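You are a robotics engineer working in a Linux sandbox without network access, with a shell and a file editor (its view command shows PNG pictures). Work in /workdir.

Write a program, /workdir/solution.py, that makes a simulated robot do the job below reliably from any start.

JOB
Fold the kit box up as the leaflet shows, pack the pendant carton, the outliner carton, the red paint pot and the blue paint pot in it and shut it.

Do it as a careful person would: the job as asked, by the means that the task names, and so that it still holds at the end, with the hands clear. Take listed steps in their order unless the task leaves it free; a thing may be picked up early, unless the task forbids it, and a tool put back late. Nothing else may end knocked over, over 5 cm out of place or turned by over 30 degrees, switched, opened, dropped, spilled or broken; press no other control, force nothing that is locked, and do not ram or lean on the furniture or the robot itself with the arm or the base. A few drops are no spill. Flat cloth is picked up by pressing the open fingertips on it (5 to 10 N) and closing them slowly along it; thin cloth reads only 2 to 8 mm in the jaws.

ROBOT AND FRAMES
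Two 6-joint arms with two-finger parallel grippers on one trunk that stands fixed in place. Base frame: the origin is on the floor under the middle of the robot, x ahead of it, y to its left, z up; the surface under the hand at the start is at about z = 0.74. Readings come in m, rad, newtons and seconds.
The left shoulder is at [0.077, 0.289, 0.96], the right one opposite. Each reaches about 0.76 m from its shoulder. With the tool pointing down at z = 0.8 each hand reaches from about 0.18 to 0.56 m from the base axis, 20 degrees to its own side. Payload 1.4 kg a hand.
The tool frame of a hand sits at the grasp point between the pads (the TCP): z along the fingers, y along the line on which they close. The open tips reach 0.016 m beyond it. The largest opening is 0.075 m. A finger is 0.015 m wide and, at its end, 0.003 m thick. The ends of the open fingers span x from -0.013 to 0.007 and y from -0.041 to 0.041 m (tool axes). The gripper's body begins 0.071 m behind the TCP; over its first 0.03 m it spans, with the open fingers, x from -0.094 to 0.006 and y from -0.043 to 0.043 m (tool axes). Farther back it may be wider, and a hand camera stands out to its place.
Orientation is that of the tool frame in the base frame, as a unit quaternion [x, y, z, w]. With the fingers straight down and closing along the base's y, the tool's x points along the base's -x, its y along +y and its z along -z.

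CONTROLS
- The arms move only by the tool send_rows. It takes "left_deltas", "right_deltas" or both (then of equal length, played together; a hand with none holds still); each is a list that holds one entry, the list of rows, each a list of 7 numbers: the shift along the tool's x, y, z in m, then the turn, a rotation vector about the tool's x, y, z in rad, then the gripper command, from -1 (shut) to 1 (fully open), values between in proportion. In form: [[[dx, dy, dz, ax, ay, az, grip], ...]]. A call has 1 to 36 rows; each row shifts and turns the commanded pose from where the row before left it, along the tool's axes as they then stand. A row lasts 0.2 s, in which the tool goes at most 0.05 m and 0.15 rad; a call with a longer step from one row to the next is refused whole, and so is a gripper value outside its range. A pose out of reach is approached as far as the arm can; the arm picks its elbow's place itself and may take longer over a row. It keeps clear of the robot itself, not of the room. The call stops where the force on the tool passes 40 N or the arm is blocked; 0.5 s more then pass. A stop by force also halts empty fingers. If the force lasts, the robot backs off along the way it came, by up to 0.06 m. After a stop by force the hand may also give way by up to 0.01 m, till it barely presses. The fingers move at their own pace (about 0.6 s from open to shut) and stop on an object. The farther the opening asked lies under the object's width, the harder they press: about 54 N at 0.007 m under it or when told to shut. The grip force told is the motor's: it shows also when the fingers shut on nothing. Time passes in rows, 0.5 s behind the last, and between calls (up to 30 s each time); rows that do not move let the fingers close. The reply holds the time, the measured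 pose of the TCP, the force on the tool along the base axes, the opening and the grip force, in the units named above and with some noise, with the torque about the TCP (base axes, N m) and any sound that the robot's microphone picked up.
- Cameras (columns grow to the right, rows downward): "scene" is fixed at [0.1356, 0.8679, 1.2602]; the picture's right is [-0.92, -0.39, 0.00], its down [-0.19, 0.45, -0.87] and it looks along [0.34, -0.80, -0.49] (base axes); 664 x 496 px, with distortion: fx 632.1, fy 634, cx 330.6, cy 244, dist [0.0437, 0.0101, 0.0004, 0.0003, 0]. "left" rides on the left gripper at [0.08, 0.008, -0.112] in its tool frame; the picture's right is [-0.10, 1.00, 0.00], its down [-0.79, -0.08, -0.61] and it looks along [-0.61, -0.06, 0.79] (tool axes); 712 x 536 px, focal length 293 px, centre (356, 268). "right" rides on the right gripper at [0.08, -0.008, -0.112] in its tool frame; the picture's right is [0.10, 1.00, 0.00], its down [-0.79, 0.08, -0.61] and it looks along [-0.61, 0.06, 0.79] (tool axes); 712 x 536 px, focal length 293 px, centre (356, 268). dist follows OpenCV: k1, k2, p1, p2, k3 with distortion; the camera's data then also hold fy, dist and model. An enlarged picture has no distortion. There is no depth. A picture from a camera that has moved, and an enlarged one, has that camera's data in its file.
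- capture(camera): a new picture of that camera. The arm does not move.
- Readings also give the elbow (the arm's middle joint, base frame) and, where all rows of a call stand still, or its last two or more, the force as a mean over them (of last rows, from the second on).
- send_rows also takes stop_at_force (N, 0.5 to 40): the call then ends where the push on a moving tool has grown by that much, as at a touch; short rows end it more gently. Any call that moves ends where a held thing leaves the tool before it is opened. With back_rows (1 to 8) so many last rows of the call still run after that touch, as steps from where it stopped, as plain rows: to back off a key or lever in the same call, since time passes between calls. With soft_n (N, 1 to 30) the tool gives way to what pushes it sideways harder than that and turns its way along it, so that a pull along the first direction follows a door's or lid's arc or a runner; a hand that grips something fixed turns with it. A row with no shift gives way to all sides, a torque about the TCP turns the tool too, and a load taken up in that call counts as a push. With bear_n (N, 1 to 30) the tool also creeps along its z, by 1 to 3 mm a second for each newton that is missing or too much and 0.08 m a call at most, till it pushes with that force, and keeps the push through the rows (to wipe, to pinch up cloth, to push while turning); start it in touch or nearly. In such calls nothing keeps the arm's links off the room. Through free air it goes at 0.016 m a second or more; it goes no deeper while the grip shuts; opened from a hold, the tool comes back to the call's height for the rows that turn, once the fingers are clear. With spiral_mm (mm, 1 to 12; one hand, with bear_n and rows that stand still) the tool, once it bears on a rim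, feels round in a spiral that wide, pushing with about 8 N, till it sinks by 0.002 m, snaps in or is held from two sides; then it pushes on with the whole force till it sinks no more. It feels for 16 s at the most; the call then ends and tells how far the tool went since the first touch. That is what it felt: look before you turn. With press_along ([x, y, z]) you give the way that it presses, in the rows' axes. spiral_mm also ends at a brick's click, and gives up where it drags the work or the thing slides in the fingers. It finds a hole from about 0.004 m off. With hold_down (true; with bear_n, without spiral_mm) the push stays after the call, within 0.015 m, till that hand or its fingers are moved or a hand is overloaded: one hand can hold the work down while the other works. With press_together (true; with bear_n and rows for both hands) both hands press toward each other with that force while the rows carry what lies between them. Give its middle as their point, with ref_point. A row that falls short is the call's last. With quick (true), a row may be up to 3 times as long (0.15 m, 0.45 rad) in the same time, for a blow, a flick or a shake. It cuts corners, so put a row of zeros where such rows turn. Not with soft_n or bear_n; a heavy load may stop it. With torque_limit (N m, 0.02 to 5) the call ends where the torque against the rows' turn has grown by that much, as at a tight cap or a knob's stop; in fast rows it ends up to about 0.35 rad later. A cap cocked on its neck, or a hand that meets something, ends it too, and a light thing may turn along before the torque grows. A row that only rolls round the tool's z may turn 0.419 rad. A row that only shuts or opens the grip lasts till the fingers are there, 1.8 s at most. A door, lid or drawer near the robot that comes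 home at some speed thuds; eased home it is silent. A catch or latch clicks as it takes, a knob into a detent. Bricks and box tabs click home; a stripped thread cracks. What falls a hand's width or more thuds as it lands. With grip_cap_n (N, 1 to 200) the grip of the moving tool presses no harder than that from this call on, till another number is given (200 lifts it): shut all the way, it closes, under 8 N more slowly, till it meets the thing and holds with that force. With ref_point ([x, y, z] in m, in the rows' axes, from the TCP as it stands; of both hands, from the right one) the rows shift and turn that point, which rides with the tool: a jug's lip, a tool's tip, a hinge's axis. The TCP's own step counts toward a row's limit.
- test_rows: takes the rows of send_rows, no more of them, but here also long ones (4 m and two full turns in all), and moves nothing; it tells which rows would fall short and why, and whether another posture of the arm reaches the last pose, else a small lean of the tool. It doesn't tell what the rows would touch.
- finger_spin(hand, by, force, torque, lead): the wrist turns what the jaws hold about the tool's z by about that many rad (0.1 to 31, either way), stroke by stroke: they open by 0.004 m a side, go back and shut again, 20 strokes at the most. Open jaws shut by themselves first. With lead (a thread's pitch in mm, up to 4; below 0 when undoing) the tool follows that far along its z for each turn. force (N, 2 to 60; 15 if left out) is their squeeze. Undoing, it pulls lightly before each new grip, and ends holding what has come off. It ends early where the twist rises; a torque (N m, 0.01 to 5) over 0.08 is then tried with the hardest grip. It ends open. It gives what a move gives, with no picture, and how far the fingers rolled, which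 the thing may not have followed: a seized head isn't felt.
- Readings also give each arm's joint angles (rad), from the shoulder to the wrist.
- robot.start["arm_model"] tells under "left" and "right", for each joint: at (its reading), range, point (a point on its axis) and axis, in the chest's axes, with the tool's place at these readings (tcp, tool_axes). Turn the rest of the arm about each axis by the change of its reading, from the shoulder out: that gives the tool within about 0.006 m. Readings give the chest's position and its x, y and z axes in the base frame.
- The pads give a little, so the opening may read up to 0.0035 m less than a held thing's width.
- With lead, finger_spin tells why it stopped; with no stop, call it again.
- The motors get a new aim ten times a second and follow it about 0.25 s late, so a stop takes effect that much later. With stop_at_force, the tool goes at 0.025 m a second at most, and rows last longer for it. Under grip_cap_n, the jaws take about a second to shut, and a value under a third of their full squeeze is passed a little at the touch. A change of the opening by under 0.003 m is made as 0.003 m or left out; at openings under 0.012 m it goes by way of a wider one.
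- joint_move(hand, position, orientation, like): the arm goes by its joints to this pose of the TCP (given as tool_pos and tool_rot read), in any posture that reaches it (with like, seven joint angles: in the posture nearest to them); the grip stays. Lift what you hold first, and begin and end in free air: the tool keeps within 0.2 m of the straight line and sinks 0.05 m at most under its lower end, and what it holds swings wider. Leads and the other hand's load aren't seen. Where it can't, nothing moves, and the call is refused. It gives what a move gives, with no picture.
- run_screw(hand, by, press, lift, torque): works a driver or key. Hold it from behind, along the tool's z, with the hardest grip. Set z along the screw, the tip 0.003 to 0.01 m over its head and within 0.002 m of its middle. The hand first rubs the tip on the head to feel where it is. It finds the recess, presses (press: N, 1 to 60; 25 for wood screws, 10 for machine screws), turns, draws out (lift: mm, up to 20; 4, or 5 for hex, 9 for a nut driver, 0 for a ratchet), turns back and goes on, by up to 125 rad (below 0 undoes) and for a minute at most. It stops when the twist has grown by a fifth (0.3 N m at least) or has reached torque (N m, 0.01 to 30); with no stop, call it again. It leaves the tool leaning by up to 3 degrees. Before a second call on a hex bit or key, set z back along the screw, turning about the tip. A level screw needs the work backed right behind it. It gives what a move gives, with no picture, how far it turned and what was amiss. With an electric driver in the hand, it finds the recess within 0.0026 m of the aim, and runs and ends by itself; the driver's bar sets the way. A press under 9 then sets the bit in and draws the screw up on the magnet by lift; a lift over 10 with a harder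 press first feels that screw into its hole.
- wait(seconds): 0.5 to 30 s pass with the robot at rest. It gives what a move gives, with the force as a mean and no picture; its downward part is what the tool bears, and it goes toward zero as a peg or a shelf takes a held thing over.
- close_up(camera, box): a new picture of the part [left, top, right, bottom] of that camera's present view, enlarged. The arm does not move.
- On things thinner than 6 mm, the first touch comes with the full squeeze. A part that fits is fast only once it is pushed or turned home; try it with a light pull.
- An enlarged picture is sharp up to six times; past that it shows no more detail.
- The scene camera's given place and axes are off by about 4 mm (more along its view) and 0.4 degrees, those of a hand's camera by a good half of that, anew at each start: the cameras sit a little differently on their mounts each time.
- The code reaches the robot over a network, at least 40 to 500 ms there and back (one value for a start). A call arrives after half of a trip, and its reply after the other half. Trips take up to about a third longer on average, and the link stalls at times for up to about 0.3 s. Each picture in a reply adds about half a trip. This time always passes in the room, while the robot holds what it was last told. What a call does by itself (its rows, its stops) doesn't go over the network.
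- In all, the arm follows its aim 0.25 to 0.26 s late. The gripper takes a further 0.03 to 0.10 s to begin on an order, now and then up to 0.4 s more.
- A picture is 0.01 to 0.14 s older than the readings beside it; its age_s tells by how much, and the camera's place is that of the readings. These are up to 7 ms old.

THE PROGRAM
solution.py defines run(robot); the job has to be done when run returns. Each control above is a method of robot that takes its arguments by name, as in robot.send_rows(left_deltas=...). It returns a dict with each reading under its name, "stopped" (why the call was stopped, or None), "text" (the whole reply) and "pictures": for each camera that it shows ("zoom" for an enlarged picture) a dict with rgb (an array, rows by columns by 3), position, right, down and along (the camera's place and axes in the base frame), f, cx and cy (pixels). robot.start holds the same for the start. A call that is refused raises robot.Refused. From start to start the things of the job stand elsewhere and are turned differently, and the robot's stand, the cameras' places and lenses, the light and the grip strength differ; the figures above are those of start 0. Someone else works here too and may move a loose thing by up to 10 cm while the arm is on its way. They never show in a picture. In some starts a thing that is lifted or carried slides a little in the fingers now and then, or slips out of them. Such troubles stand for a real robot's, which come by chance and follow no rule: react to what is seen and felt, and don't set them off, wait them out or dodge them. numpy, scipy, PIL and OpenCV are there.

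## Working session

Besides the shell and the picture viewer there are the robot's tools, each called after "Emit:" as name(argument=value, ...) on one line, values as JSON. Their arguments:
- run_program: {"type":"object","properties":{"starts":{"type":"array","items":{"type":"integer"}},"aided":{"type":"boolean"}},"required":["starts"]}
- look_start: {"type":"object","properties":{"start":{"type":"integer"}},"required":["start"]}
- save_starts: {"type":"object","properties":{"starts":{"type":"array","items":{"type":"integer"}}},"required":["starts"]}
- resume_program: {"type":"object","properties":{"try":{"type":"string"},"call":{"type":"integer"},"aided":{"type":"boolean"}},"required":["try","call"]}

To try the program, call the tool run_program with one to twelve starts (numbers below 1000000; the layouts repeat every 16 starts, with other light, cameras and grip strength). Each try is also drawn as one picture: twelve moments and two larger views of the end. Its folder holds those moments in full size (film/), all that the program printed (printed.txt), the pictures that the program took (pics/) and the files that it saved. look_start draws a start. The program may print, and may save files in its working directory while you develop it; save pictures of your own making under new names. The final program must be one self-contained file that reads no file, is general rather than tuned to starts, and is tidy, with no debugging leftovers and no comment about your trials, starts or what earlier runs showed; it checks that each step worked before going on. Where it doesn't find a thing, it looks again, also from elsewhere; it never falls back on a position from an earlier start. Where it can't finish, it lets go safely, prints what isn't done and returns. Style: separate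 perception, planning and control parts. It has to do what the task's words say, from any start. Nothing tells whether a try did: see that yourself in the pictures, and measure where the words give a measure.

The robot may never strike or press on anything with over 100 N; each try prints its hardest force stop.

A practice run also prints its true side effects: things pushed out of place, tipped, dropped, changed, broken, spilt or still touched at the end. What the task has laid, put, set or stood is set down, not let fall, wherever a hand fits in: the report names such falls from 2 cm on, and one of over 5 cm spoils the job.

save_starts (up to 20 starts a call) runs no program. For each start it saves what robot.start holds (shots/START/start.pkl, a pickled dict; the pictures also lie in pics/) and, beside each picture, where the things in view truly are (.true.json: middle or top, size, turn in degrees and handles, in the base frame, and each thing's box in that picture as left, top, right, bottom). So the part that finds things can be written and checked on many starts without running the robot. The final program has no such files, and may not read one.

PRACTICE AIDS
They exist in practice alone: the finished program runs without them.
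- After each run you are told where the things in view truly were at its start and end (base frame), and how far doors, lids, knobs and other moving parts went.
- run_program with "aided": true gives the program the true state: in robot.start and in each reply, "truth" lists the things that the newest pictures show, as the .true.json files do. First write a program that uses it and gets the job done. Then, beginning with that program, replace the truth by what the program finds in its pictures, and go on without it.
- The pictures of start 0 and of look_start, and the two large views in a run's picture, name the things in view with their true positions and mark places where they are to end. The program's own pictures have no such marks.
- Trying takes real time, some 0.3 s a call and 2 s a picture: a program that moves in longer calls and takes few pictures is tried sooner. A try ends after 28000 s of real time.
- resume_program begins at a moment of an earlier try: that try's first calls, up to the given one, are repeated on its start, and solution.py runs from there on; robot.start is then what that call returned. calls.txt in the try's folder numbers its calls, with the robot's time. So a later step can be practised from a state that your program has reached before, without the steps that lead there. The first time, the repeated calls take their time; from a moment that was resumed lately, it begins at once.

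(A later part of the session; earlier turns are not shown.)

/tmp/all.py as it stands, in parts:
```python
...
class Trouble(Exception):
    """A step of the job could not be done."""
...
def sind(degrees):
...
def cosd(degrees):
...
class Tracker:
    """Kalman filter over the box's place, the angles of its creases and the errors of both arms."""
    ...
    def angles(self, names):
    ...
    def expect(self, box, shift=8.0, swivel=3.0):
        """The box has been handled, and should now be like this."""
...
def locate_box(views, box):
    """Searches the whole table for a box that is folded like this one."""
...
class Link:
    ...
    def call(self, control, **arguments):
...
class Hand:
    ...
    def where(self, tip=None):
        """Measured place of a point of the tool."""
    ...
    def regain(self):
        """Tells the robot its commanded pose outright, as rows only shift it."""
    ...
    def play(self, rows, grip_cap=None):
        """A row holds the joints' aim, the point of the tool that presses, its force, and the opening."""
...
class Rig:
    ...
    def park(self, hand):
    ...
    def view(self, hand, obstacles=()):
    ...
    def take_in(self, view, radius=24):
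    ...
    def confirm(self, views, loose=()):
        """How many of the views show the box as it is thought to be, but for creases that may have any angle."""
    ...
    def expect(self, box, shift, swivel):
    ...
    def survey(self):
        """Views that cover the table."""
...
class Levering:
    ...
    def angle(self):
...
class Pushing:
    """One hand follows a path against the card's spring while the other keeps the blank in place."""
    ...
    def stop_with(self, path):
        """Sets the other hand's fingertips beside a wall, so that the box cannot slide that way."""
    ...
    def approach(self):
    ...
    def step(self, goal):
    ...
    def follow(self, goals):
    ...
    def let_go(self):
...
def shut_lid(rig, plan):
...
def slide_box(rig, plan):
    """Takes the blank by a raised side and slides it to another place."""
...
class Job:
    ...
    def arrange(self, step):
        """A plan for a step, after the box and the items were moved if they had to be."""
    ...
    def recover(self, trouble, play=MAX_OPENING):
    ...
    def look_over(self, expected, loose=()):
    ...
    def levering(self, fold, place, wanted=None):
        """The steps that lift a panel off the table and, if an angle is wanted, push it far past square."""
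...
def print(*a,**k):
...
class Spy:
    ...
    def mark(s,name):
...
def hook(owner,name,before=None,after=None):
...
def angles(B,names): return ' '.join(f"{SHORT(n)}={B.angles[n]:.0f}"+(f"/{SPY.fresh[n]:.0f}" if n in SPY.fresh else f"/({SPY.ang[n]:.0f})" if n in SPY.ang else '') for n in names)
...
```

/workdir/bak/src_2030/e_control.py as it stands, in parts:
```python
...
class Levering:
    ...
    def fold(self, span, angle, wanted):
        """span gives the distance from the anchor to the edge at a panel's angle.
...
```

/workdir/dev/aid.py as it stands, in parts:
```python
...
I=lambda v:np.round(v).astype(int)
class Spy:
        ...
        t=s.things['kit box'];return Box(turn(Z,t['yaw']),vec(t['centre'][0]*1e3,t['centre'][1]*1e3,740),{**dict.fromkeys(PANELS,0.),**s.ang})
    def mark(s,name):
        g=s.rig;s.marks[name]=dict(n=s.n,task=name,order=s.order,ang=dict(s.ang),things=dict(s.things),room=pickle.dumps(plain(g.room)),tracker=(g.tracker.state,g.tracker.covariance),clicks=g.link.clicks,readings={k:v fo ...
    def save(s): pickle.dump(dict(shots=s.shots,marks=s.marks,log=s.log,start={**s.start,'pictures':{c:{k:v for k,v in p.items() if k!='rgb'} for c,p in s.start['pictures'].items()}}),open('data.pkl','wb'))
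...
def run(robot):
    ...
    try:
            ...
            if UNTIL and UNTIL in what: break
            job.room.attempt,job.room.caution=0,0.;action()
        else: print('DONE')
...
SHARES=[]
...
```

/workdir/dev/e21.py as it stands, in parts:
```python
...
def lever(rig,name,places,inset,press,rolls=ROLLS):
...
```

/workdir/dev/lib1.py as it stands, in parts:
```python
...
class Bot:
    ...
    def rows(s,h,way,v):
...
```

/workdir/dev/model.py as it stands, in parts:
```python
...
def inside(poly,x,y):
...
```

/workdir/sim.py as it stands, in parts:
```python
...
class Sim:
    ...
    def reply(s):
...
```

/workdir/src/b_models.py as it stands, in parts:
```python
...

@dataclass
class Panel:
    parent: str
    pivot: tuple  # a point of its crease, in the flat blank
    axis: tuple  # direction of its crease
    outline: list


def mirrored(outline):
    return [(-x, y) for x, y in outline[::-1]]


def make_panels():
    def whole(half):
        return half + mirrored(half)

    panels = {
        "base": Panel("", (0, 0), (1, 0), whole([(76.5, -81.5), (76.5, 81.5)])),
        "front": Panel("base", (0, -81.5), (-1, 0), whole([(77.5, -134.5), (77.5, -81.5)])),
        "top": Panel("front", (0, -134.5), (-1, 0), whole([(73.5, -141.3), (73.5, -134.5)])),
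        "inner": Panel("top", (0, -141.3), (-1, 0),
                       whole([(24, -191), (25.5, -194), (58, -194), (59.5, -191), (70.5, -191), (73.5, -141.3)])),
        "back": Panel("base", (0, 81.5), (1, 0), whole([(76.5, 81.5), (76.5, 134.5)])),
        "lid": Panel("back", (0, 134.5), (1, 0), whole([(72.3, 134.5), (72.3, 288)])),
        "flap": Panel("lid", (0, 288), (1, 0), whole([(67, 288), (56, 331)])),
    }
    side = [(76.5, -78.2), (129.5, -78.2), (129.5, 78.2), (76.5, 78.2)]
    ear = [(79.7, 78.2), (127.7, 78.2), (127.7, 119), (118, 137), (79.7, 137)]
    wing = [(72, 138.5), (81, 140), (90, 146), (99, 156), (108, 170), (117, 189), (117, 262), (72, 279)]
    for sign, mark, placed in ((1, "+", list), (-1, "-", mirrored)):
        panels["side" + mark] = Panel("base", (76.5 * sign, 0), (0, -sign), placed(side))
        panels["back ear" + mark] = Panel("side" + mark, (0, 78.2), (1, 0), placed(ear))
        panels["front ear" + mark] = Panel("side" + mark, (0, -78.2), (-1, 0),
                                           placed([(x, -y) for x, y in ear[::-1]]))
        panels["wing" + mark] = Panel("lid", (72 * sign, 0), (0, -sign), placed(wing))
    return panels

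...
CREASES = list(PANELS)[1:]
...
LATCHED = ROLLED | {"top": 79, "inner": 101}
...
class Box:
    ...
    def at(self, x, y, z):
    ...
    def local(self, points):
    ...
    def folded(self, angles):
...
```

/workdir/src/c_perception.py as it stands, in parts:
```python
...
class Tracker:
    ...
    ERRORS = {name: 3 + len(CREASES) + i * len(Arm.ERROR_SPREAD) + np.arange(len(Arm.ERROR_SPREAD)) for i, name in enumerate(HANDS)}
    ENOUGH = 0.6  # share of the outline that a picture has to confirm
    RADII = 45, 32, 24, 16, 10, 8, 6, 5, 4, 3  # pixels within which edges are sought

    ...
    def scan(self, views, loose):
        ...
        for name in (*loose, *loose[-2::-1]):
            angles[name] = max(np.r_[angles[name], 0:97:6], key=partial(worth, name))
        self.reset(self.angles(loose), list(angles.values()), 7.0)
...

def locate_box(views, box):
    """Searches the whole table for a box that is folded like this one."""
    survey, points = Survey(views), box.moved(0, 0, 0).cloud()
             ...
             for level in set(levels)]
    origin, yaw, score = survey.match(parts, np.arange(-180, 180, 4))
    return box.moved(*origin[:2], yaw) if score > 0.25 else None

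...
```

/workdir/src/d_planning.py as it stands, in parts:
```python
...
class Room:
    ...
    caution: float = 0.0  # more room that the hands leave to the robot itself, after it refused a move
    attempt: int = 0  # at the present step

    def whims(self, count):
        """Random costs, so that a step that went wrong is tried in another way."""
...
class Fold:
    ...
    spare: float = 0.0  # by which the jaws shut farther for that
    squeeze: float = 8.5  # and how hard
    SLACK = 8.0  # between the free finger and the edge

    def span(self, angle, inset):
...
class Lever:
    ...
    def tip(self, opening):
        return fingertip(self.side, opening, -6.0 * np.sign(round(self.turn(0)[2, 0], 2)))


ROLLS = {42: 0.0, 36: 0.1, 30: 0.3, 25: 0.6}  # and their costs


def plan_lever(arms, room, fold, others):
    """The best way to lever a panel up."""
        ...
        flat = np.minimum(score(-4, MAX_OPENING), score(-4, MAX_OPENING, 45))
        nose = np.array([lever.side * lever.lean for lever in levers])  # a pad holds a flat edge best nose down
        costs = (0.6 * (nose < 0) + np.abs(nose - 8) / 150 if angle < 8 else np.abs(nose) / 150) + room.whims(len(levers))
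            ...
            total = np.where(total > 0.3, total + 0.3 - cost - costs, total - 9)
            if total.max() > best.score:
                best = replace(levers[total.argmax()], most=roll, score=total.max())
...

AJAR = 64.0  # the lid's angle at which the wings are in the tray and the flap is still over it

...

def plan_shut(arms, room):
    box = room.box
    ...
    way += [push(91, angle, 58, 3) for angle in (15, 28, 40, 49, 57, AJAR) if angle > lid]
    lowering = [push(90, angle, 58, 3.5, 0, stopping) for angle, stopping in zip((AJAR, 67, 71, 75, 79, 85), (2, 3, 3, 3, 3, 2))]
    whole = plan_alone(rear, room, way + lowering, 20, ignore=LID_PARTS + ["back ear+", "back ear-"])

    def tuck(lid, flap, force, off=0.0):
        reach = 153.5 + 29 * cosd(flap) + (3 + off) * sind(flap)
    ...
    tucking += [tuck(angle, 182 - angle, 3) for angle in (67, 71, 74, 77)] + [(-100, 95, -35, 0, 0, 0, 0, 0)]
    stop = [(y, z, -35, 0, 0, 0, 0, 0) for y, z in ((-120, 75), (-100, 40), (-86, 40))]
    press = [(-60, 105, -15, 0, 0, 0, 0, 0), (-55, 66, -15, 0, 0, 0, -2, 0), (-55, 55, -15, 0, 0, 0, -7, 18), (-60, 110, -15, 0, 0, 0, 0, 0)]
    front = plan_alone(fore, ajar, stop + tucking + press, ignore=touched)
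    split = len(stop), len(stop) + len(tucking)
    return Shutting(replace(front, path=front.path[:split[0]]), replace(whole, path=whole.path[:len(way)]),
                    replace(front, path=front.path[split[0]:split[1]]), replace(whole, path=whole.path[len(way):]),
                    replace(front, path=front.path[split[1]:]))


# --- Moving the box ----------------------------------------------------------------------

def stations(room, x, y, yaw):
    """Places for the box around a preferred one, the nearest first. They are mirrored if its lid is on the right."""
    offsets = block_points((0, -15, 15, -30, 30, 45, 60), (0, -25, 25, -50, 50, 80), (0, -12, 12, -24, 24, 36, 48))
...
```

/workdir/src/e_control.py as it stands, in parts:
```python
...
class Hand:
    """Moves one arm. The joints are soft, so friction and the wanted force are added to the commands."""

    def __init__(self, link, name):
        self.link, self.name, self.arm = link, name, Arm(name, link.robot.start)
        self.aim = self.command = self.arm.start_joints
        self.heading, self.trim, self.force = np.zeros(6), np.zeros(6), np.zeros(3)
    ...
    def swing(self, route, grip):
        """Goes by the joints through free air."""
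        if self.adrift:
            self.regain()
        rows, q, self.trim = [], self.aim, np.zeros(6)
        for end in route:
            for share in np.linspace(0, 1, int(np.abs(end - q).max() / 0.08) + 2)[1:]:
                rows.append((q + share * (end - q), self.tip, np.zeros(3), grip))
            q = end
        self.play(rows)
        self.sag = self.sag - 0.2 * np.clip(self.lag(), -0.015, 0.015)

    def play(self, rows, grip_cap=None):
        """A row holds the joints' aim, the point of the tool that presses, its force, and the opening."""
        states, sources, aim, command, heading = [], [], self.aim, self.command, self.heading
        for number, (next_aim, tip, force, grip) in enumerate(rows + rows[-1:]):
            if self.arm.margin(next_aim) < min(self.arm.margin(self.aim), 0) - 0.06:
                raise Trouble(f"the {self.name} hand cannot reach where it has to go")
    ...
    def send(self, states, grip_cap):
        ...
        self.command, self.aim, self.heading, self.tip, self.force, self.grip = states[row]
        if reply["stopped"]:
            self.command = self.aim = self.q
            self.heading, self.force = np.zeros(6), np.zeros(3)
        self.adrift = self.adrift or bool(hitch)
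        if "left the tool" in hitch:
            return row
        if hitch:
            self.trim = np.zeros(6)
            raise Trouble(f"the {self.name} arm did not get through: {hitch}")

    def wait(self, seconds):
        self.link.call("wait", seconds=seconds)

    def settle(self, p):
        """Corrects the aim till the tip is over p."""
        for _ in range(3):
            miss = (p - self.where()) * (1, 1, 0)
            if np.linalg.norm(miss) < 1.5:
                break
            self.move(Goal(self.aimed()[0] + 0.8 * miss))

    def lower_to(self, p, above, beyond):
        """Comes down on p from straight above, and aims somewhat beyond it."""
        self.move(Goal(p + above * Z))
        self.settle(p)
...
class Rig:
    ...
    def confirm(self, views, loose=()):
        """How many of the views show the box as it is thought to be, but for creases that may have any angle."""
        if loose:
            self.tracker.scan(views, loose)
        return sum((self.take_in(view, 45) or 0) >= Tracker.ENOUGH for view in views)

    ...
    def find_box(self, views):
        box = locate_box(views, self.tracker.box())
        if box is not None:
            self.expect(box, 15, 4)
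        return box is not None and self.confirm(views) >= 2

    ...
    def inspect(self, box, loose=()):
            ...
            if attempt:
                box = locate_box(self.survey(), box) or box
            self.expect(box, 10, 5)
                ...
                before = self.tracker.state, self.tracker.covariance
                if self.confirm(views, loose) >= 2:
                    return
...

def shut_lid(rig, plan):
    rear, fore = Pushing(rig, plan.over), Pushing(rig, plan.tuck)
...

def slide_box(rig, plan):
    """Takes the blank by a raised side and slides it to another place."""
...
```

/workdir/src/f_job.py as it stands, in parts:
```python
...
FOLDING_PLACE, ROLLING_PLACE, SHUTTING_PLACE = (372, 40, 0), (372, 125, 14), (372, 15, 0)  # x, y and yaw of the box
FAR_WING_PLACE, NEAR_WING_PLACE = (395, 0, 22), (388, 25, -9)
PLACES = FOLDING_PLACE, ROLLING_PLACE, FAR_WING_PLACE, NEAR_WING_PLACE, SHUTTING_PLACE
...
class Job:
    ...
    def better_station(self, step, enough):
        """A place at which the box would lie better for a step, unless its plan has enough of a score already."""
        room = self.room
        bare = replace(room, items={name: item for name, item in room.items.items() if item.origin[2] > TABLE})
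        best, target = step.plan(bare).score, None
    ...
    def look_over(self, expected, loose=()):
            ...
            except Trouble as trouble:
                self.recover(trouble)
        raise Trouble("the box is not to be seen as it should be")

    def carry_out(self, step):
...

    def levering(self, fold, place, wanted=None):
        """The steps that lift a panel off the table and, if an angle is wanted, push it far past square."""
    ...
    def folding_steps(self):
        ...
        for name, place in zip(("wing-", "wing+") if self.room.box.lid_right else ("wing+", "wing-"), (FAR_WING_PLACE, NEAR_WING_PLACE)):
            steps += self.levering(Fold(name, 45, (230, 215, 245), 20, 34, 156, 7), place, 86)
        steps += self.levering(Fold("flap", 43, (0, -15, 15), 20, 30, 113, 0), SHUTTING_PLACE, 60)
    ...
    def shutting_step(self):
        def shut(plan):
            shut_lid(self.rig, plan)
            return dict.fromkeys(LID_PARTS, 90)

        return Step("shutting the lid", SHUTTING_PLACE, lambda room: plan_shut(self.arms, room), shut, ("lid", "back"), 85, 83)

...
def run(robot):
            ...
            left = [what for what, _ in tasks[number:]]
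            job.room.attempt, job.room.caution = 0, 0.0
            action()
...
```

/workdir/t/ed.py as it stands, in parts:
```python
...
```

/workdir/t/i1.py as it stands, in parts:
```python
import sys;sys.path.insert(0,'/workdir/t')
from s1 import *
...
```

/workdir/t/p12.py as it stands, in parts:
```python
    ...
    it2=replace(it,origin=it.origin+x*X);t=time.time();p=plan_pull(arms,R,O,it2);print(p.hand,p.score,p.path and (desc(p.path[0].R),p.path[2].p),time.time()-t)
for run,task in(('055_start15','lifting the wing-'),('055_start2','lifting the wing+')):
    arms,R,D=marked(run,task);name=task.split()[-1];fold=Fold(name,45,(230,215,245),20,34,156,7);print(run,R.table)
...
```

```bash
cd /workdir && cat > t/e58.py <<'E'
from ed import *
# --- levers: preferred lean, and memory of what did not work
sub(D,'''    attempt: int = 0  # at the present step
''','''    attempt: int = 0  # at the present step
    misses: tuple = ()  # its plans that had no effect
''')
sub(D,'''    squeeze: float = 8.5  # and how hard
''','''    squeeze: float = 8.5  # and how hard
    nose: float = 8.0  # the lean with which a pad holds its edge best while it lies flat
''')
between(D,'''        nose = np.array([lever.side * lever.lean''','''            if total.max() > best.score''','''        costs = np.array([lever.cost(angle < 8, room.misses) for lever in levers]) + room.whims(len(levers))
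        for roll, cost in ROLLS.items():
            free = np.minimum(flat, np.minimum(score(roll, 62), score(roll, 20)))
            total = free + 0.3 - cost - costs
            total = np.where(free > 0.3, np.where(total > 0.2, total, 0.2 * np.exp(total - 0.2)), free - 9)
''')
sub(D,'''round(self.turn(0)[2, 0], 2)))
''','''round(self.turn(0)[2, 0], 2)))

    def cost(self, flat, misses):
        nose, liked = self.side * self.lean, self.fold.nose
        alike = sum(0.25 + 0.3 * (miss.lean == self.lean) for miss in misses if (miss.hand, miss.side) == (self.hand, self.side))
        return alike + (0.6 * (nose < 0) + abs(nose - liked) / (150 if liked else 20) if flat else abs(nose) / 150)
''')
sub(F,'''Fold(name, 45, (230, 215, 245), 20, 34, 156, 7)''','''Fold(name, 45, (230, 215, 245), 20, 34, 156, 7, nose=0)''')
between(F,'''        room = self.room
        for attempt in range(8):''','''    def levering(''','''        room, name = self.room, step.creases[0]
        for attempt in range(8):
            room.attempt, before, plan = attempt, room.box.angles[name], None
            try:
                plan = self.arrange(step)
                expected = step.do(plan)
            except Trouble as trouble:
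                self.recover(trouble)
                expected = {}
            self.look_over(room.box.folded(expected), step.creases[:1] if expected is LATCHED else step.creases)
            if room.box.angles[name] >= np.interp(attempt, (0, 4), (step.wanted, step.least)):
                return
            if plan and room.box.angles[name] < before + 3:
                room.misses += (plan,)
        raise Trouble(f"{step.what} did not work")

''')
sub(F,'''job.room.attempt, job.room.caution = 0, 0.0''','''job.room.start_afresh()''')
sub(AID,'''job.room.attempt,job.room.caution=0,0.;action()''','''job.room.start_afresh();action()''')
sub(D,'''    def whims(self, count):''','''    def start_afresh(self):
        self.caution, self.attempt, self.misses = 0.0, 0, ()

    def whims(self, count):''')
sub(AID,'''    def mark(s,name):
        g=s.rig;''','''    def mark(s,name):
        g=s.rig;g.room.misses=();''')
# --- stops outside of moves
sub(E,'''        if reply["stopped"]:
            self.command = self.aim = self.q
            self.heading, self.force = np.zeros(6), np.zeros(3)
        self.adrift = self.adrift or bool(hitch)
        if "left the tool" in hitch:
            return row
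        if hitch:
            self.trim = np.zeros(6)
            raise Trouble(f"the {self.name} arm did not get through: {hitch}")

    def wait(self, seconds):
        self.link.call("wait", seconds=seconds)
''','''        self.adrift = self.adrift or bool(hitch)
        if reply["stopped"]:
            self.halt()
        if "left the tool" in hitch:
            return row
        if hitch:
            self.trim = np.zeros(6)
            raise Trouble(f"the {self.name} arm did not get through: {hitch}")

    def halt(self):
        """After a stop, the robot holds the pose that the hand is in."""
        self.command = self.aim = self.q
        self.heading, self.force, self.adrift = np.zeros(6), np.zeros(3), True

    def wait(self, seconds):
        stopped = self.link.call("wait", seconds=seconds).get("stopped")
        if stopped:
            if self.name + " hand" in stopped:
                self.halt()
            raise Trouble(f"an arm did not hold still: {stopped}")
''')
between(E,'''        """Goes by the joints through free air."""''','''    def play(''','''        """Goes by the joints through free air."""
        for way in (route, route[-1:]):
            if self.adrift:
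                self.regain()
            rows, q, self.trim = [], self.aim, np.zeros(6)
            for end in way:
                for share in np.linspace(0, 1, int(np.abs(end - q).max() / 0.08) + 2)[1:]:
                    rows.append((q + share * (end - q), self.tip, np.zeros(3), grip))
                q = end
            self.play(rows)
            if np.abs(self.lag()).max() < self.ASTRAY:
                break
            self.adrift = True
        self.sag = self.sag - 0.2 * np.clip(self.lag(), -0.015, 0.015)

''')
sub(E,'''are added to the commands."""

''','''are added to the commands."""

    ASTRAY = 0.045  # a joint's lag in free air which shows that the robot's commanded pose is another one

''')
# --- stricter looks
sub(C,'''    ENOUGH = 0.6  # share of the outline that a picture has to confirm
''','''    ENOUGH, SURE = 0.6, 0.8  # shares of the outline that a picture confirms
''')
sub(C,'''np.r_[angles[name], 0:97:6]''','''np.r_[angles[name], 0:max(angles[name], 97):6]''')
sub(C,'''def locate_box(views, box):
    """Searches the whole table for a box that is folded like this one."""''','''def locate_box(views, box, swivel):
    """Searches the whole table for a box that is folded like this one, and turned by no more than swivel."""''')
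sub(C,'''np.arange(-180, 180, 4))
    return box.moved''','''box.yaw + np.arange(-swivel, swivel, 4))
    return box.moved''')
sub(E,'''locate_box(views, self.tracker.box())''','''locate_box(views, self.tracker.box(), 180)''')
sub(E,'''locate_box(self.survey(), box)''','''locate_box(self.survey(), box, 60)''')
sub(E,'''        """How many of the views show the box as it is thought to be, but for creases that may have any angle."""''','''        """Whether the views show the box as it is thought to be, but for creases that may have any angle."""''')
sub(E,'''        return sum((self.take_in(view, 45) or 0) >= Tracker.ENOUGH for view in views)''','''        best = sorted(self.take_in(view, 45) or 0 for view in views)[-2:]
        return best[-1] >= Tracker.SURE and best[0] >= Tracker.ENOUGH''')
sub(E,'''self.confirm(views) >= 2''','''self.confirm(views)''')
sub(E,'''self.confirm(views, loose) >= 2''','''self.confirm(views, loose)''')
sub(F,'''                self.recover(trouble)
        raise Trouble("the box is not to be seen as it should be")''','''                self.recover(trouble)
                loose = [name for name in CREASES if name in loose or not (expected.latched and name in LATCHED)]
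        raise Trouble("the box is not to be seen as it should be")''')
# --- shutting
between(D,'''@dataclass
class Shutting:''','''def plan_shut(''','''@dataclass
class Shutting:
    """The rear hand pushes the lid over while the fore hand stops the box. Then the rear hand stops the box
    with one finger and lowers the lid with the other, while the fore hand tucks the flap in."""
    stop: Push
    over: Push
    back_off: Push
    tuck: Push
    lower: Push
    press: Push

    @property
    def score(self):
        return min(self.over.score, self.tuck.score)

    def flap_strokes(self, box):
        """The goals that bend the flap in from where it is seen to be."""
        path = ways_across(box, bending_way(*(box.angles[name] for name in ("back", "lid", "flap"))))[0][0]
        return [replace(goal, R=self.tuck.path[0].R) for goal in path]


def on_flap(wall, lid, flap, force, reach=29.0, off=0.0):
    """A row for shut fingers that push on the flap's outer face."""
    slope = wall + lid + flap
    place = on_lid(wall, lid, 153.5 + reach * cosd(flap) + (3 + off) * sind(flap), reach * sind(flap) - (3 + off) * cosd(flap))
    return (*place, -35, 0, 0, -force * sind(slope), force * cosd(slope), 0)


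def bending_way(wall, lid, flap):
    """The fingers start near the flap's edge and creep toward its crease, so that they do not drag the lid down."""
    last = 272 - wall - min(lid, 68)
    return [on_flap(wall, lid, flap, 0, 34, 12)] + [on_flap(wall, min(lid, 68), flap + share * (last - flap), force, reach)
                                                    for share, force, reach in ((0.1, 0.5, 34), (0.55, 1.5, 32), (1, 3, 29))]


''')
between(D,'''    def tuck(lid, flap, force, off=0.0):''','''# --- Moving the box''','''    stop = [(y, z, -35, 0, 0, 0, 0, 0) for y, z in ((-120, 75), (-100, 40), (-86, 40))]
    back_off = [(-135, z, -35, 0, 0, 0, 0, 0) for z in (60, 110)]
    tuck = [on_flap(90, angle, 182 - angle, 3) for angle in (67, 71, 74, 77)]
    press = [(-100, 95, -35, 0, 0, 0, 0, 0), (-60, 105, -15, 0, 0, 0, 0, 0), (-55, 66, -15, 0, 0, 0, -2, 0),
             (-55, 55, -15, 0, 0, 0, -7, 18), (-60, 110, -15, 0, 0, 0, 0, 0)]
    parts = stop, back_off, tuck, press, bending_way(90, AJAR, flap)
    front = plan_alone(fore, replace(room, box=box.folded({"back": 90, "lid": AJAR})), sum(parts, []), ignore=LID_PARTS + FRONT_PARTS)
    goals = iter(front.path)
    stop, back_off, tuck, press = (replace(front, path=list(itertools.islice(goals, len(part)))) for part in parts[:4])
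    return Shutting(stop, replace(whole, path=whole.path[:len(way)]), back_off, tuck, replace(whole, path=whole.path[len(way):]), press)


''')
sub(D,'''zip((AJAR, 67, 71, 75, 79, 85), (2, 3, 3, 3, 3, 2))''','''zip((67, 71, 75, 79, 85), (3, 3, 3, 3, 2))''')
between(E,'''def shut_lid(rig, plan):''','''def slide_box(''','''class Closing:
    """Carries out a plan for shutting the lid."""

    def __init__(self, rig, plan):
        self.rig, self.plan, self.box = rig, plan, rig.room.box
        self.rear, self.fore = Pushing(rig, plan.over), Pushing(rig, plan.tuck)

    def measure(self, angles):
        rig = self.rig
        rig.expect(rig.room.box.folded(angles), 7, 3)
        if not rig.confirm([rig.view(self.fore.hand)], ("lid", "flap")):
            raise Trouble("the lid is not to be seen as it should be")
        return rig.room.box

    def bend_flap(self):
        """Gives the box once the flap's edge hangs over its inside."""
        box, self.fore.shift = self.measure({"back": 90, "lid": AJAR}), np.zeros(3)
        for number in range(3):
            self.fore.follow(self.plan.flap_strokes(box)[min(number, 1):])
            box = self.measure({"flap": 270 - box.angles["back"] - box.angles["lid"]})
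            if flap_edge(box)[0] > -64:
                return box
            if flap_edge(box)[1] < 62:
                break
        self.fore.follow(self.plan.back_off.path[-1:])
        raise Trouble("the flap does not go in")

    def run(self):
        rig, plan, rear, fore = self.rig, self.plan, self.rear, self.fore
        rig.park(rear.hand)
        rear.stop_with(plan.stop.path)
        rear.approach()
        rear.follow(plan.over.path[1:])
        fore.shift, rear.foot = rear.shift, None
        fore.follow(plan.back_off.path)
        shift = self.bend_flap().at(0, -70, 0) - self.box.at(0, -70, 0)
        astray = rear.hand.where() - plan.over.path[-1].p
        for lower, tuck in zip(plan.lower.path, plan.tuck.path):
            rear.step(lower)
            fore.shift = shift + (rear.hand.where() - lower.p - astray) * (1, 1, 0)
            fore.step(tuck)
        rear.step(plan.lower.path[-1])
        fore.follow(plan.press.path)
        fore.let_go()


''')
sub(D,'''def bending_way(''','''def flap_edge(box):
    """y and z of the flap's free edge."""
    wall, lid, flap = (box.angles[name] for name in ("back", "lid", "flap"))
    return on_lid(wall, lid, 153.5 + 43 * cosd(flap), 43 * sind(flap))


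def bending_way(''')
sub(F,'''            shut_lid(self.rig, plan)
            return dict.fromkeys(LID_PARTS, 90)''','''            Closing(self.rig, plan).run()
            return SHUT''')
sub(F,'''shut, ("lid", "back"), 85, 83)''','''shut, ("lid", "back", "flap"), 85, 83)''')
sub(D,'''AJAR = 64.0 ''','''SHUT = {"back": 88, "lid": 93, "flap": 86, "wing+": 92, "wing-": 92}
AJAR = 64.0 ''')
open(AID,'a').write('''def _meas(r,cl,ang): print('    ajar',I(cl.box.local(r.origin)[:2]),I(r.origin[:2]-SPY.box().origin[:2]),angles(r,['back','lid','flap']),'edge',I(np.array(flap_edge(r))),SHARES[-1])
hook(Closing,'measure',None,_meas)
def _sw(r,h,*a):
    if np.abs(h.lag()).max()>.025: print('    lag',h.name,np.round(h.lag()*1e3))
hook(Hand,'swing',None,_sw);hook(Hand,'regain',lambda h:print('    regain',h.name,np.round(h.lag()*1e3)))
''')
E
cd t && python3 e58.py && cd .. && grep -n "lid\b" src/b_models.py | head; ./mk.sh 'VERB={"shutting"};WATCH=["back","lid","flap"]' 057_start7 "shutting the lid"
cat > t/w2.py <<'E'
import sys;sys.path.insert(0,'/workdir/t')
from s1 import *
arms,room,D=marked('057_start19','lifting the wing-')
def one(name,x,y,yaw):
    r=replace(room,box=room.box.moved(x,y,yaw).folded({name:0}),items={},table=Table(vec(200,-560,740),0),leaflet=None)
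    l=plan_lever(arms,r,Fold(name,45,(230,215,245),20,34,156,7,nose=0),{h:None for h in HANDS})
    return '%5.2f %s%+d %3d %2d'%(max(l.score,-1),l.hand[:1] or '-',l.side,l.lean,l.most)
for x in (358,372,388,402):
    for y in (-10,15,40): print(x,'%3d'%y,*[one('wing-',x,y,yaw) for yaw in (-24,-12,0,12)],sep='  |')
E
python3 t/w2.py
```

```text
4:# Box frame: origin on the table under the middle of the base, y toward the lid, z up.
33:        "lid": Panel("back", (0, 134.5), (1, 0), whole([(72.3, 134.5), (72.3, 288)])),
34:        "flap": Panel("lid", (0, 288), (1, 0), whole([(67, 288), (56, 331)])),
44:        panels["wing" + mark] = Panel("lid", (72 * sign, 0), (0, -sign), placed(wing))
90:        """Whether it is worked on with the lid to the robot's right."""
188:    """A thing to pack: a carton with a white label, or a pot with a coloured lid."""
191:    colour: str = None  # of the lid, or of the stripe beside the label
309:        with np.errstate(invalid="ignore"):
358  |-10  | 1.00 l-1   0 30  | 1.20 l+1   0 36  | 0.12 l+1 -12 42  |-1.00 -+0   0  0
358  | 15  | 1.00 l-1   0 30  | 1.20 l-1   0 36  | 0.10 l+1 -12 42  |-1.00 -+0   0  0
358  | 40  | 1.02 l+1   0 36  | 1.20 l-1   0 36  |-1.00 l+1 -12 42  |-1.00 -+0   0  0
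372  |-10  | 0.88 l+1   0 30  | 1.20 l-1   0 36  | 0.75 l+1   0 42  |-1.00 -+0   0  0
372  | 15  | 1.00 l-1   0 30  | 1.20 l+1   0 36  | 0.25 l+1  -8 42  |-1.00 -+0   0  0
372  | 40  | 1.00 l-1   0 30  | 1.20 l+1   0 36  | 0.18 l+1 -12 42  |-1.00 -+0   0  0
388  |-10  | 0.71 l+1   0 30  | 1.00 l+1   0 30  | 1.20 l+1   0 36  | 0.14 l+1 -12 42
388  | 15  | 0.78 l+1   0 30  | 1.04 l+1   0 36  | 1.26 l+1   0 42  | 0.12 l+1 -12 42
388  | 40  | 0.76 l-1   0 30  | 1.14 l+1   0 36  | 1.28 l+1   0 42  | 0.10 l+1 -12 42
402  |-10  | 0.69 l-1   0 25  | 1.00 l+1   0 30  | 1.20 l+1   0 36  | 0.65 l+1   0 42
402  | 15  | 0.70 l-1   0 25  | 1.00 l+1   0 30  | 1.20 l+1   0 36  | 0.30 l+1  -8 42
402  | 40  | 0.70 l-1   0 25  | 1.00 l-1   0 30  | 1.20 l+1   0 36  | 0.20 l+1  -8 42resume 057_start7 shutting the lid call 922
```

```bash
cd /workdir && sed -i 's/(395, 0, 22), (388, 25, -9)/(395, 0, 22), (387, 18, -4)/' src/f_job.py && ./mk.sh 'VERB={"shutting"};WATCH=["back","lid","flap"]' 057_start7 "shutting the lid"
```

```text
resume 057_start7 shutting the lid call 922
```

Emit:
resume_program(try="057_start7", call=922, aided=true)

```text
start 7: the program ran to its end; ended at 2423 s after 77 calls; force stops 0; side effects: none; picture: runs/062_start7/film.png
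truly, at the start (base frame, m): kit box middle [0.458, 0.154, 0.741], turned 0.0 degrees; pendant carton middle [0.467, -0.142, 0.75], turned -23.0 degrees; kit box inside top [0.458, 0.156, 0.743], turned 0.0 degrees; outliner carton middle [0.403, -0.282, 0.75], turned -3.0 degrees; red paint pot middle [0.269, 0.054, 0.752], turned 173.0 degrees; blue paint pot middle [0.321, -0.14, 0.752], turned -171.0 degrees; kit box left side middle [0.355, 0.154, 0.741], turned to -0.0 degrees (shut 90.0, open 0.0); kit box left front ear middle [0.355, 0.047, 0.741], turned to -0.0 degrees (shut 90.0, open 0.0); kit box left back ear middle [0.355, 0.262, 0.741], turned to 0.0 degrees (shut 90.0, open 0.0); kit box front wall middle [0.458, 0.046, 0.741], turned to -0.0 degrees (shut 90.0, open 0.0); kit box wall top middle [0.458, 0.016, 0.741], turned to -0.0 degrees (shut 90.0, open 0.0); kit box inner wall middle [0.458, -0.013, 0.741], turned to -0.0 degrees (shut 90.0, open 0.0); kit box back wall middle [0.458, 0.262, 0.741], turned to -0.0 degrees (shut 90.0, open 0.0); kit box left lid wing middle [0.366, 0.369, 0.741], turned to 0.0 degrees (shut 90.0, open 0.0); kit box right side middle [0.561, 0.154, 0.741], turned to -0.0 degrees (shut 90.0, open 0.0); kit box right front ear middle [0.561, 0.047, 0.741], turned to -0.0 degrees (shut 90.0, open 0.0)
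truly, at the end (base frame, m): kit box middle [0.374, 0.013, 0.741], turned -1.0 degrees; kit box left back ear middle [0.329, 0.093, 0.768], turned to 89.5 degrees (shut 90.0, open 0.0); kit box back wall middle [0.376, 0.096, 0.768], turned to 87.8 degrees (shut 90.0, open 0.0); kit box wall top middle [0.372, -0.065, 0.795], turned to 83.9 degrees (shut 90.0, open 0.0); kit box front wall middle [0.372, -0.069, 0.768], turned to 89.5 degrees (shut 90.0, open 0.0); kit box inner wall middle [0.372, -0.062, 0.769], turned to 95.3 degrees (shut 90.0, open 0.0); kit box lid flap middle [0.372, -0.057, 0.766], turned to 85.1 degrees (shut 90.0, open 0.0); kit box lid middle [0.374, 0.02, 0.791], turned to 94.7 degrees (shut 90.0, open 0.0); kit box left lid wing middle [0.303, 0.019, 0.771], turned to 91.8 degrees (shut 90.0, open 0.0); kit box left side middle [0.298, 0.015, 0.768], turned to 89.7 degrees (shut 90.0, open 0.0); kit box right side middle [0.451, 0.011, 0.768], turned to 89.7 degrees (shut 90.0, open 0.0)
truly, parts that move: kit box left side turns from 90 (shut) to 0 (open) degrees: -0 at the start, -0 to 89.7 on the way, 89.7 at the end; kit box left front ear turns from 90 (shut) to 0 (open) degrees: -0 at the start, -0 to 89.6 on the way, 89.6 at the end; kit box left back ear turns from 90 (shut) to 0 (open) degrees: 0 at the start, 0 to 90.1 on the way, 89.5 at the end; kit box front wall turns from 90 (shut) to 0 (open) degrees: -0 at the start, -0 to 89.5 on the way, 89.5 at the end; kit box wall top turns from 90 (shut) to 0 (open) degrees: -0 at the start, -0 to 84.1 on the way, 83.9 at the end; kit box inner wall turns from 90 (shut) to 0 (open) degrees: -0 at the start, -0 to 95.3 on the way, 95.3 at the end; kit box back wall turns from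 90 (shut) to 0 (open) degrees: -0 at the start, -0 to 90.5 on the way, 87.8 at the end; kit box left lid wing turns from 90 (shut) to 0 (open) degrees: 0 at the start, 0 to 92 on the way, 91.8 at the end
```

```bash
cd /workdir; cat runs/062*/log.txt | cut -c1-170
```

```text
== shutting the lid (call 922, t 0, real 1)
  push left 1.00 (-1 0,38) (-1 0,32)
    [ 20 258  65] e [-1  1 -2] F [0 0 1] sl [-2  0] [-1 -2] lid=-0 flap=61
    [ 20 230 112] e [-2 -4  3] F [0 0 1] sl [-1  0] [-1 -2] lid=0 flap=61
    [ 20 164 163] e [ 0 -2  0] F [0 1 1] sl [-2  1] [-1 -2] lid=4 flap=61
    [ 20 121 154] e [ 2 -1  2] F [0 0 0] sl [-1  1] [-1 -2] lid=6 flap=61
    [ 20  87 132] e [0 0 1] F [0 0 0] sl [-1  1] [-1 -2] back=84 lid=7 flap=60
    [ 20  69 111] e [-1 -4  2] F [ 0 -1 -1] sl [-1  1] [-1 -3] back=90 lid=13
    [ 20  56 107] e [-1  1 -4] F [ 0 -1 -1] sl [-1  0] [ 0 -3] back=90 lid=23
    [ 20  45 100] e [-1  2 -2] F [ 0 -1 -2] sl [0 0] [ 0 -3] back=90 lid=34
    [20 38 94] e [-1  1 -2] F [ 0  0 -1] sl [0 0] [ 0 -3] back=90 lid=45 flap=60
    [20 33 87] e [-1  1 -1] F [ 0  0 -1] sl [-1  0] [ 0 -3] back=90 lid=52 flap=60
    [20 29 81] e [-1  0 -2] F [ 0  1 -1] sl [-1  0] [ 0 -3] back=90 lid=60 flap=60
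    [   0 -135   60] e [ 2  0 -2] F [ 0 -1  1] sl [-1  0] [ 0 -3] back=90 lid=60 flap=60
    [   0 -135  110] e [ 0 -1 -2] F [ 0  0 -1] sl [-1  0] [ 0 -3] back=90 lid=60 flap=60
    ajar [ 1 -4] [ 1 -1] back=90/90 lid=60/60 flap=62/60 edge [-89 106] 93
    [  0 -93 123] e [ 1  0 -2] F [0 0 0] sl [0 0] [ 0 -3] back=90 lid=61 flap=60
    [  0 -85 110] e [-2  0  1] F [ 0  1 -1] sl [0 0] [ 0 -3] back=90 lid=61 flap=61
    [  1 -72 102] e [-1 -2 -1] F [ 0  2 -1] sl [0 0] [ 0 -3] back=90 lid=61 flap=86
    [  1 -58 100] e [ 1 -1  1] F [ 0  4 -1] sl [0 0] [ 0 -3] back=88 lid=64 flap=114
    ajar [1 0] [1 2] back=87/88 lid=66/64 flap=119/114 edge [-51  81] 95
    [20 29 79] e [ 0 -1  0] F [ 0 -2 -1] sl [-1  0] [ 0 -3] back=88 lid=64 flap=115
    [  0 -62  85] e [4 3 4] F [ 0  4 -1] sl [ 1 -1] [ 0 -3] back=86 lid=68 flap=113
    [20 27 75] e [ 1 -1  2] F [ 0 -2 -2] sl [-1  0] [ 0 -3] back=87 lid=68 flap=114
    [  0 -66  75] e [3 5 5] F [ 0  3 -1] sl [ 1 -1] [ 0 -3] back=87 lid=69 flap=113
    [20 26 71] e [ 1 -2  4] F [ 0 -1 -2] sl [-1  0] [ 0 -3] back=88 lid=69 flap=114
    [  0 -68  68] e [2 4 3] F [ 0  3 -2] sl [ 2 -1] [ 0 -3] back=87 lid=72 flap=111
    [20 25 68] e [ 1 -2  4] F [ 0  0 -2] sl [-1  0] [ 0 -3] back=88 lid=72 flap=111
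    [  0 -70  60] e [1 3 3] F [ 0  2 -2] sl [ 1 -2] [ 0 -3] back=87 lid=75 flap=108
    [20 24 62] e [ 2 -1  4] F [ 0  0 -2] sl [-1  0] [ 0 -3] back=86 lid=80 flap=105
    [   0 -100   95] e [-2 -1 -2] F [ 0  0 -1] sl [ 1 -2] [ 0 -3] back=86 lid=80 flap=93
    [  0 -60 105] e [-2  1  2] F [ 0 -1  0] sl [ 1 -2] [ 0 -3] back=86 lid=80 flap=93
    [  0 -55  66] e [-1 -7 -5] F [ 0  1 -2] sl [ 1 -2] [ 0 -3] back=88 lid=91 flap=89
    [  0 -55  55] e [-1 -6 -5] F [ 0  1 -6] sl [ 1 -2] [ 0 -3] back=88 lid=95 flap=85
    [  0 -60 110] e [ 3 -1 -2] F [-1  0  1] sl [ 1 -2] [ 0 -3] back=88 lid=95 flap=85
  box [376  12] -1 [ 2 -1] top=79/84 inner=101/95 back=88/88 lid=91/95 flap=86/85 be-=84/90 | 94[1] 70[2] 93 95 97 97
DONE
    lag right [ -1.   8. -29.  12.   4.  -9.]
end call 999 t 2422
```

```bash
cd /workdir && ./mk.sh '' && rm -rf bak/063 && cp -r src bak/063
```

```text
(no output)
```

Emit:
run_program(starts=[10,19,16,18,20,21,22,23,24,25,26,27], aided=true)

```text
start 10: the program ran to its end; ended at 2339 s after 1002 calls; force stops 1, the hardest at 40 N; side effects: none; picture: runs/063_start10/film.png
truly, at the start (base frame, m): kit box middle [0.324, 0.196, 0.741], turned 79.0 degrees; pendant carton middle [0.501, 0.017, 0.75], turned -64.0 degrees; kit box inside top [0.322, 0.197, 0.743], turned 79.0 degrees; outliner carton middle [0.375, -0.013, 0.75], turned -2.0 degrees; red paint pot middle [0.557, 0.269, 0.752], turned -132.0 degrees; blue paint pot middle [0.252, 0.017, 0.752], turned 84.0 degrees; kit box left side middle [0.304, 0.095, 0.741], turned to -0.0 degrees (shut 90.0, open 0.0); kit box right side middle [0.344, 0.298, 0.741], turned to -0.0 degrees (shut 90.0, open 0.0); kit box back wall middle [0.218, 0.217, 0.741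], turned to -0.0 degrees (shut 90.0, open 0.0); kit box left back ear middle [0.198, 0.116, 0.741], turned to 0.0 degrees (shut 90.0, open 0.0); kit box right back ear middle [0.238, 0.318, 0.741], turned to 0.0 degrees (shut 90.0, open 0.0); kit box left front ear middle [0.409, 0.074, 0.741], turned to -0.0 degrees (shut 90.0, open 0.0); kit box front wall middle [0.43, 0.175, 0.741], turned to -0.0 degrees (shut 90.0, open 0.0); kit box right front ear middle [0.449, 0.276, 0.741], turned to -0.0 degrees (shut 90.0, open 0.0); kit box wall top middle [0.459, 0.169, 0.741], turned to -0.0 degrees (shut 90.0, open 0.0); kit box inner wall middle [0.488, 0.164, 0.741], turned to -0.0 degrees (shut 90.0, open 0.0)
truly, at the end (base frame, m): kit box back wall middle [0.375, 0.119, 0.768], turned to 88.0 degrees (shut 90.0, open 0.0); kit box wall top middle [0.369, -0.042, 0.795], turned to 77.9 degrees (shut 90.0, open 0.0); kit box front wall middle [0.369, -0.045, 0.768], turned to 89.6 degrees (shut 90.0, open 0.0); kit box inner wall middle [0.369, -0.038, 0.77], turned to 101.2 degrees (shut 90.0, open 0.0); kit box lid flap middle [0.37, -0.034, 0.766], turned to 85.4 degrees (shut 90.0, open 0.0); kit box lid middle [0.372, 0.043, 0.791], turned to 94.4 degrees (shut 90.0, open 0.0); kit box left lid wing middle [0.3, 0.043, 0.771], turned to 88.1 degrees (shut 90.0, open 0.0); kit box left side middle [0.295, 0.039, 0.768], turned to 89.7 degrees (shut 90.0, open 0.0); leaflet middle [0.512, 0.565, 0.873], turned -33.0 degrees; kit box right side middle [0.449, 0.034, 0.768], turned to 89.7 degrees (shut 90.0, open 0.0)
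truly, parts that move: kit box left side turns from 90 (shut) to 0 (open) degrees: -0 at the start, -0 to 138.1 on the way, 89.7 at the end; kit box right side turns from 90 (shut) to 0 (open) degrees: -0 at the start, -0 to 138.9 on the way, 89.7 at the end; kit box back wall turns from 90 (shut) to 0 (open) degrees: -0 at the start, -1.3 to 90.5 on the way, 88 at the end; kit box left back ear turns from 90 (shut) to 0 (open) degrees: 0 at the start, -7.2 to 157.4 on the way, 89.5 at the end; kit box right back ear turns from 90 (shut) to 0 (open) degrees: 0 at the start, -8.7 to 147.3 on the way, 89.5 at the end; kit box left front ear turns from 90 (shut) to 0 (open) degrees: -0 at the start, -7.2 to 160 on the way, 89.6 at the end; kit box front wall turns from 90 (shut) to 0 (open) degrees: -0 at the start, -0.3 to 91.5 on the way, 89.6 at the end; kit box right front ear turns from 90 (shut) to 0 (open) degrees: -0 at the start, -8.7 to 150.8 on the way, 89.6 at the end

start 19: the program ran to its end; ended at 2450 s after 990 calls; force stops 2, the hardest at 40 N; side effects: none; picture: runs/063_start19/film.png
truly, at the start (base frame, m): kit box middle [0.476, 0.111, 0.741], turned 11.0 degrees; pendant carton middle [0.465, -0.229, 0.75], turned 135.0 degrees; kit box inside top [0.475, 0.112, 0.743], turned 11.0 degrees; outliner carton middle [0.503, -0.137, 0.75], turned 15.0 degrees; red paint pot middle [0.488, -0.309, 0.752], turned -92.0 degrees; blue paint pot middle [0.64, -0.234, 0.752], turned -90.0 degrees; kit box left side middle [0.374, 0.092, 0.741], turned to -0.0 degrees (shut 90.0, open 0.0); kit box left back ear middle [0.354, 0.197, 0.741], turned to 0.0 degrees (shut 90.0, open 0.0); kit box left front ear middle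 [0.394, -0.014, 0.741], turned to -0.0 degrees (shut 90.0, open 0.0); kit box back wall middle [0.455, 0.217, 0.741], turned to -0.0 degrees (shut 90.0, open 0.0); kit box left lid wing middle [0.345, 0.304, 0.741], turned to 0.0 degrees (shut 90.0, open 0.0); kit box front wall middle [0.496, 0.004, 0.741], turned to -0.0 degrees (shut 90.0, open 0.0); kit box wall top middle [0.501, -0.025, 0.741], turned to -0.0 degrees (shut 90.0, open 0.0); kit box inner wall middle [0.507, -0.054, 0.741], turned to -0.0 degrees (shut 90.0, open 0.0); kit box lid middle [0.436, 0.318, 0.741], turned to 0.0 degrees (shut 90.0, open 0.0); kit box right side middle [0.577, 0.13, 0.741], turned to -0.0 degrees (shut 90.0, open 0.0)
truly, at the end (base frame, m): kit box middle [0.374, 0.015, 0.741], turned -1.0 degrees; kit box left back ear middle [0.328, 0.094, 0.768], turned to 89.6 degrees (shut 90.0, open 0.0); kit box back wall middle [0.376, 0.097, 0.768], turned to 87.8 degrees (shut 90.0, open 0.0); kit box wall top middle [0.373, -0.064, 0.795], turned to 89.6 degrees (shut 90.0, open 0.0); kit box front wall middle [0.373, -0.067, 0.768], turned to 89.5 degrees (shut 90.0, open 0.0); kit box inner wall middle [0.373, -0.06, 0.768], turned to 89.7 degrees (shut 90.0, open 0.0); kit box lid flap middle [0.373, -0.055, 0.766], turned to 85.1 degrees (shut 90.0, open 0.0); kit box lid middle [0.374, 0.022, 0.791], turned to 94.6 degrees (shut 90.0, open 0.0); kit box left lid wing middle [0.305, 0.021, 0.771], turned to 96.9 degrees (shut 90.0, open 0.0); kit box left side middle [0.297, 0.016, 0.768], turned to 89.7 degrees (shut 90.0, open 0.0); kit box right side middle [0.451, 0.013, 0.768], turned to 89.7 degrees (shut 90.0, open 0.0)
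truly, parts that move: kit box left side turns from 90 (shut) to 0 (open) degrees: -0 at the start, -0 to 137.1 on the way, 89.7 at the end; kit box left back ear turns from 90 (shut) to 0 (open) degrees: 0 at the start, -5 to 160.8 on the way, 89.6 at the end; kit box left front ear turns from 90 (shut) to 0 (open) degrees: -0 at the start, -5.1 to 144.8 on the way, 89.6 at the end; kit box back wall turns from 90 (shut) to 0 (open) degrees: -0 at the start, -1.5 to 90.5 on the way, 87.8 at the end; kit box left lid wing turns from 90 (shut) to 0 (open) degrees: 0 at the start, 0 to 162.8 on the way, 96.9 at the end; kit box front wall turns from 90 (shut) to 0 (open) degrees: -0 at the start, -0.3 to 92 on the way, 89.5 at the end; kit box wall top turns from 90 (shut) to 0 (open) degrees: -0 at the start, -0.1 to 92.3 on the way, 89.6 at the end; kit box inner wall turns from 90 (shut) to 0 (open) degrees: -0 at the start, -0 to 124 on the way, 89.7 at the end

start 16: the program ran to its end; ended at 2461 s after 1045 calls; force stops 0; side effects: none; picture: runs/063_start16/film.png
truly, at the start (base frame, m): kit box middle [0.39, 0.134, 0.741], turned -17.0 degrees; pendant carton middle [0.564, -0.222, 0.75], turned -150.0 degrees; kit box inside top [0.391, 0.136, 0.743], turned -17.0 degrees; outliner carton middle [0.446, -0.129, 0.75], turned -173.0 degrees; red paint pot middle [0.59, -0.005, 0.752], turned 13.0 degrees; blue paint pot middle [0.33, -0.154, 0.752], turned -10.0 degrees; kit box left front ear middle [0.261, 0.061, 0.741], turned to -0.0 degrees (shut 90.0, open 0.0); kit box front wall middle [0.359, 0.031, 0.741], turned to -0.0 degrees (shut 90.0, open 0.0); kit box left side middle [0.292, 0.164, 0.741], turned to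 -0.0 degrees (shut 90.0, open 0.0); kit box wall top middle [0.35, 0.002, 0.741], turned to -0.0 degrees (shut 90.0, open 0.0); kit box inner wall middle [0.342, -0.026, 0.741], turned to -0.0 degrees (shut 90.0, open 0.0); kit box right front ear middle [0.458, 0.002, 0.741], turned to -0.0 degrees (shut 90.0, open 0.0); kit box right side middle [0.489, 0.104, 0.741], turned to -0.0 degrees (shut 90.0, open 0.0); kit box left back ear middle [0.323, 0.267, 0.741], turned to 0.0 degrees (shut 90.0, open 0.0); kit box back wall middle [0.422, 0.238, 0.741], turned to -0.0 degrees (shut 90.0, open 0.0); kit box right back ear middle [0.52, 0.207, 0.741], turned to 0.0 degrees (shut 90.0, open 0.0)
truly, at the end (base frame, m): kit box back wall middle [0.371, 0.099, 0.768], turned to 87.8 degrees (shut 90.0, open 0.0); kit box wall top middle [0.365, -0.062, 0.795], turned to 87.9 degrees (shut 90.0, open 0.0); kit box front wall middle [0.364, -0.065, 0.768], turned to 89.5 degrees (shut 90.0, open 0.0); kit box inner wall middle [0.365, -0.058, 0.769], turned to 91.3 degrees (shut 90.0, open 0.0); kit box lid flap middle [0.365, -0.053, 0.766], turned to 85.1 degrees (shut 90.0, open 0.0); kit box lid middle [0.368, 0.024, 0.791], turned to 94.7 degrees (shut 90.0, open 0.0); kit box left lid wing middle [0.298, 0.024, 0.771], turned to 97.3 degrees (shut 90.0, open 0.0); kit box left side middle [0.291, 0.02, 0.768], turned to 89.7 degrees (shut 90.0, open 0.0); kit box right side middle [0.444, 0.014, 0.768], turned to 89.7 degrees (shut 90.0, open 0.0)
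truly, parts that move: kit box left front ear turns from 90 (shut) to 0 (open) degrees: -0 at the start, -7.5 to 153.9 on the way, 89.6 at the end; kit box front wall turns from 90 (shut) to 0 (open) degrees: -0 at the start, -0.4 to 93.4 on the way, 89.5 at the end; kit box left side turns from 90 (shut) to 0 (open) degrees: -0 at the start, -0 to 138.3 on the way, 89.7 at the end; kit box wall top turns from 90 (shut) to 0 (open) degrees: -0 at the start, -4.8 to 90.9 on the way, 87.9 at the end; kit box inner wall turns from 90 (shut) to 0 (open) degrees: -0 at the start, -0 to 142.7 on the way, 91.3 at the end; kit box right front ear turns from 90 (shut) to 0 (open) degrees: -0 at the start, -3.3 to 144.8 on the way, 89.6 at the end; kit box right side turns from 90 (shut) to 0 (open) degrees: -0 at the start, -0 to 136.2 on the way, 89.7 at the end; kit box left back ear turns from 90 (shut) to 0 (open) degrees: 0 at the start, -7.5 to 155.8 on the way, 89.5 at the end

start 18: the program ran to its end; ended at 2355 s after 980 calls; force stops 1, the hardest at 40 N; side effects: none; picture: runs/063_start18/film.png
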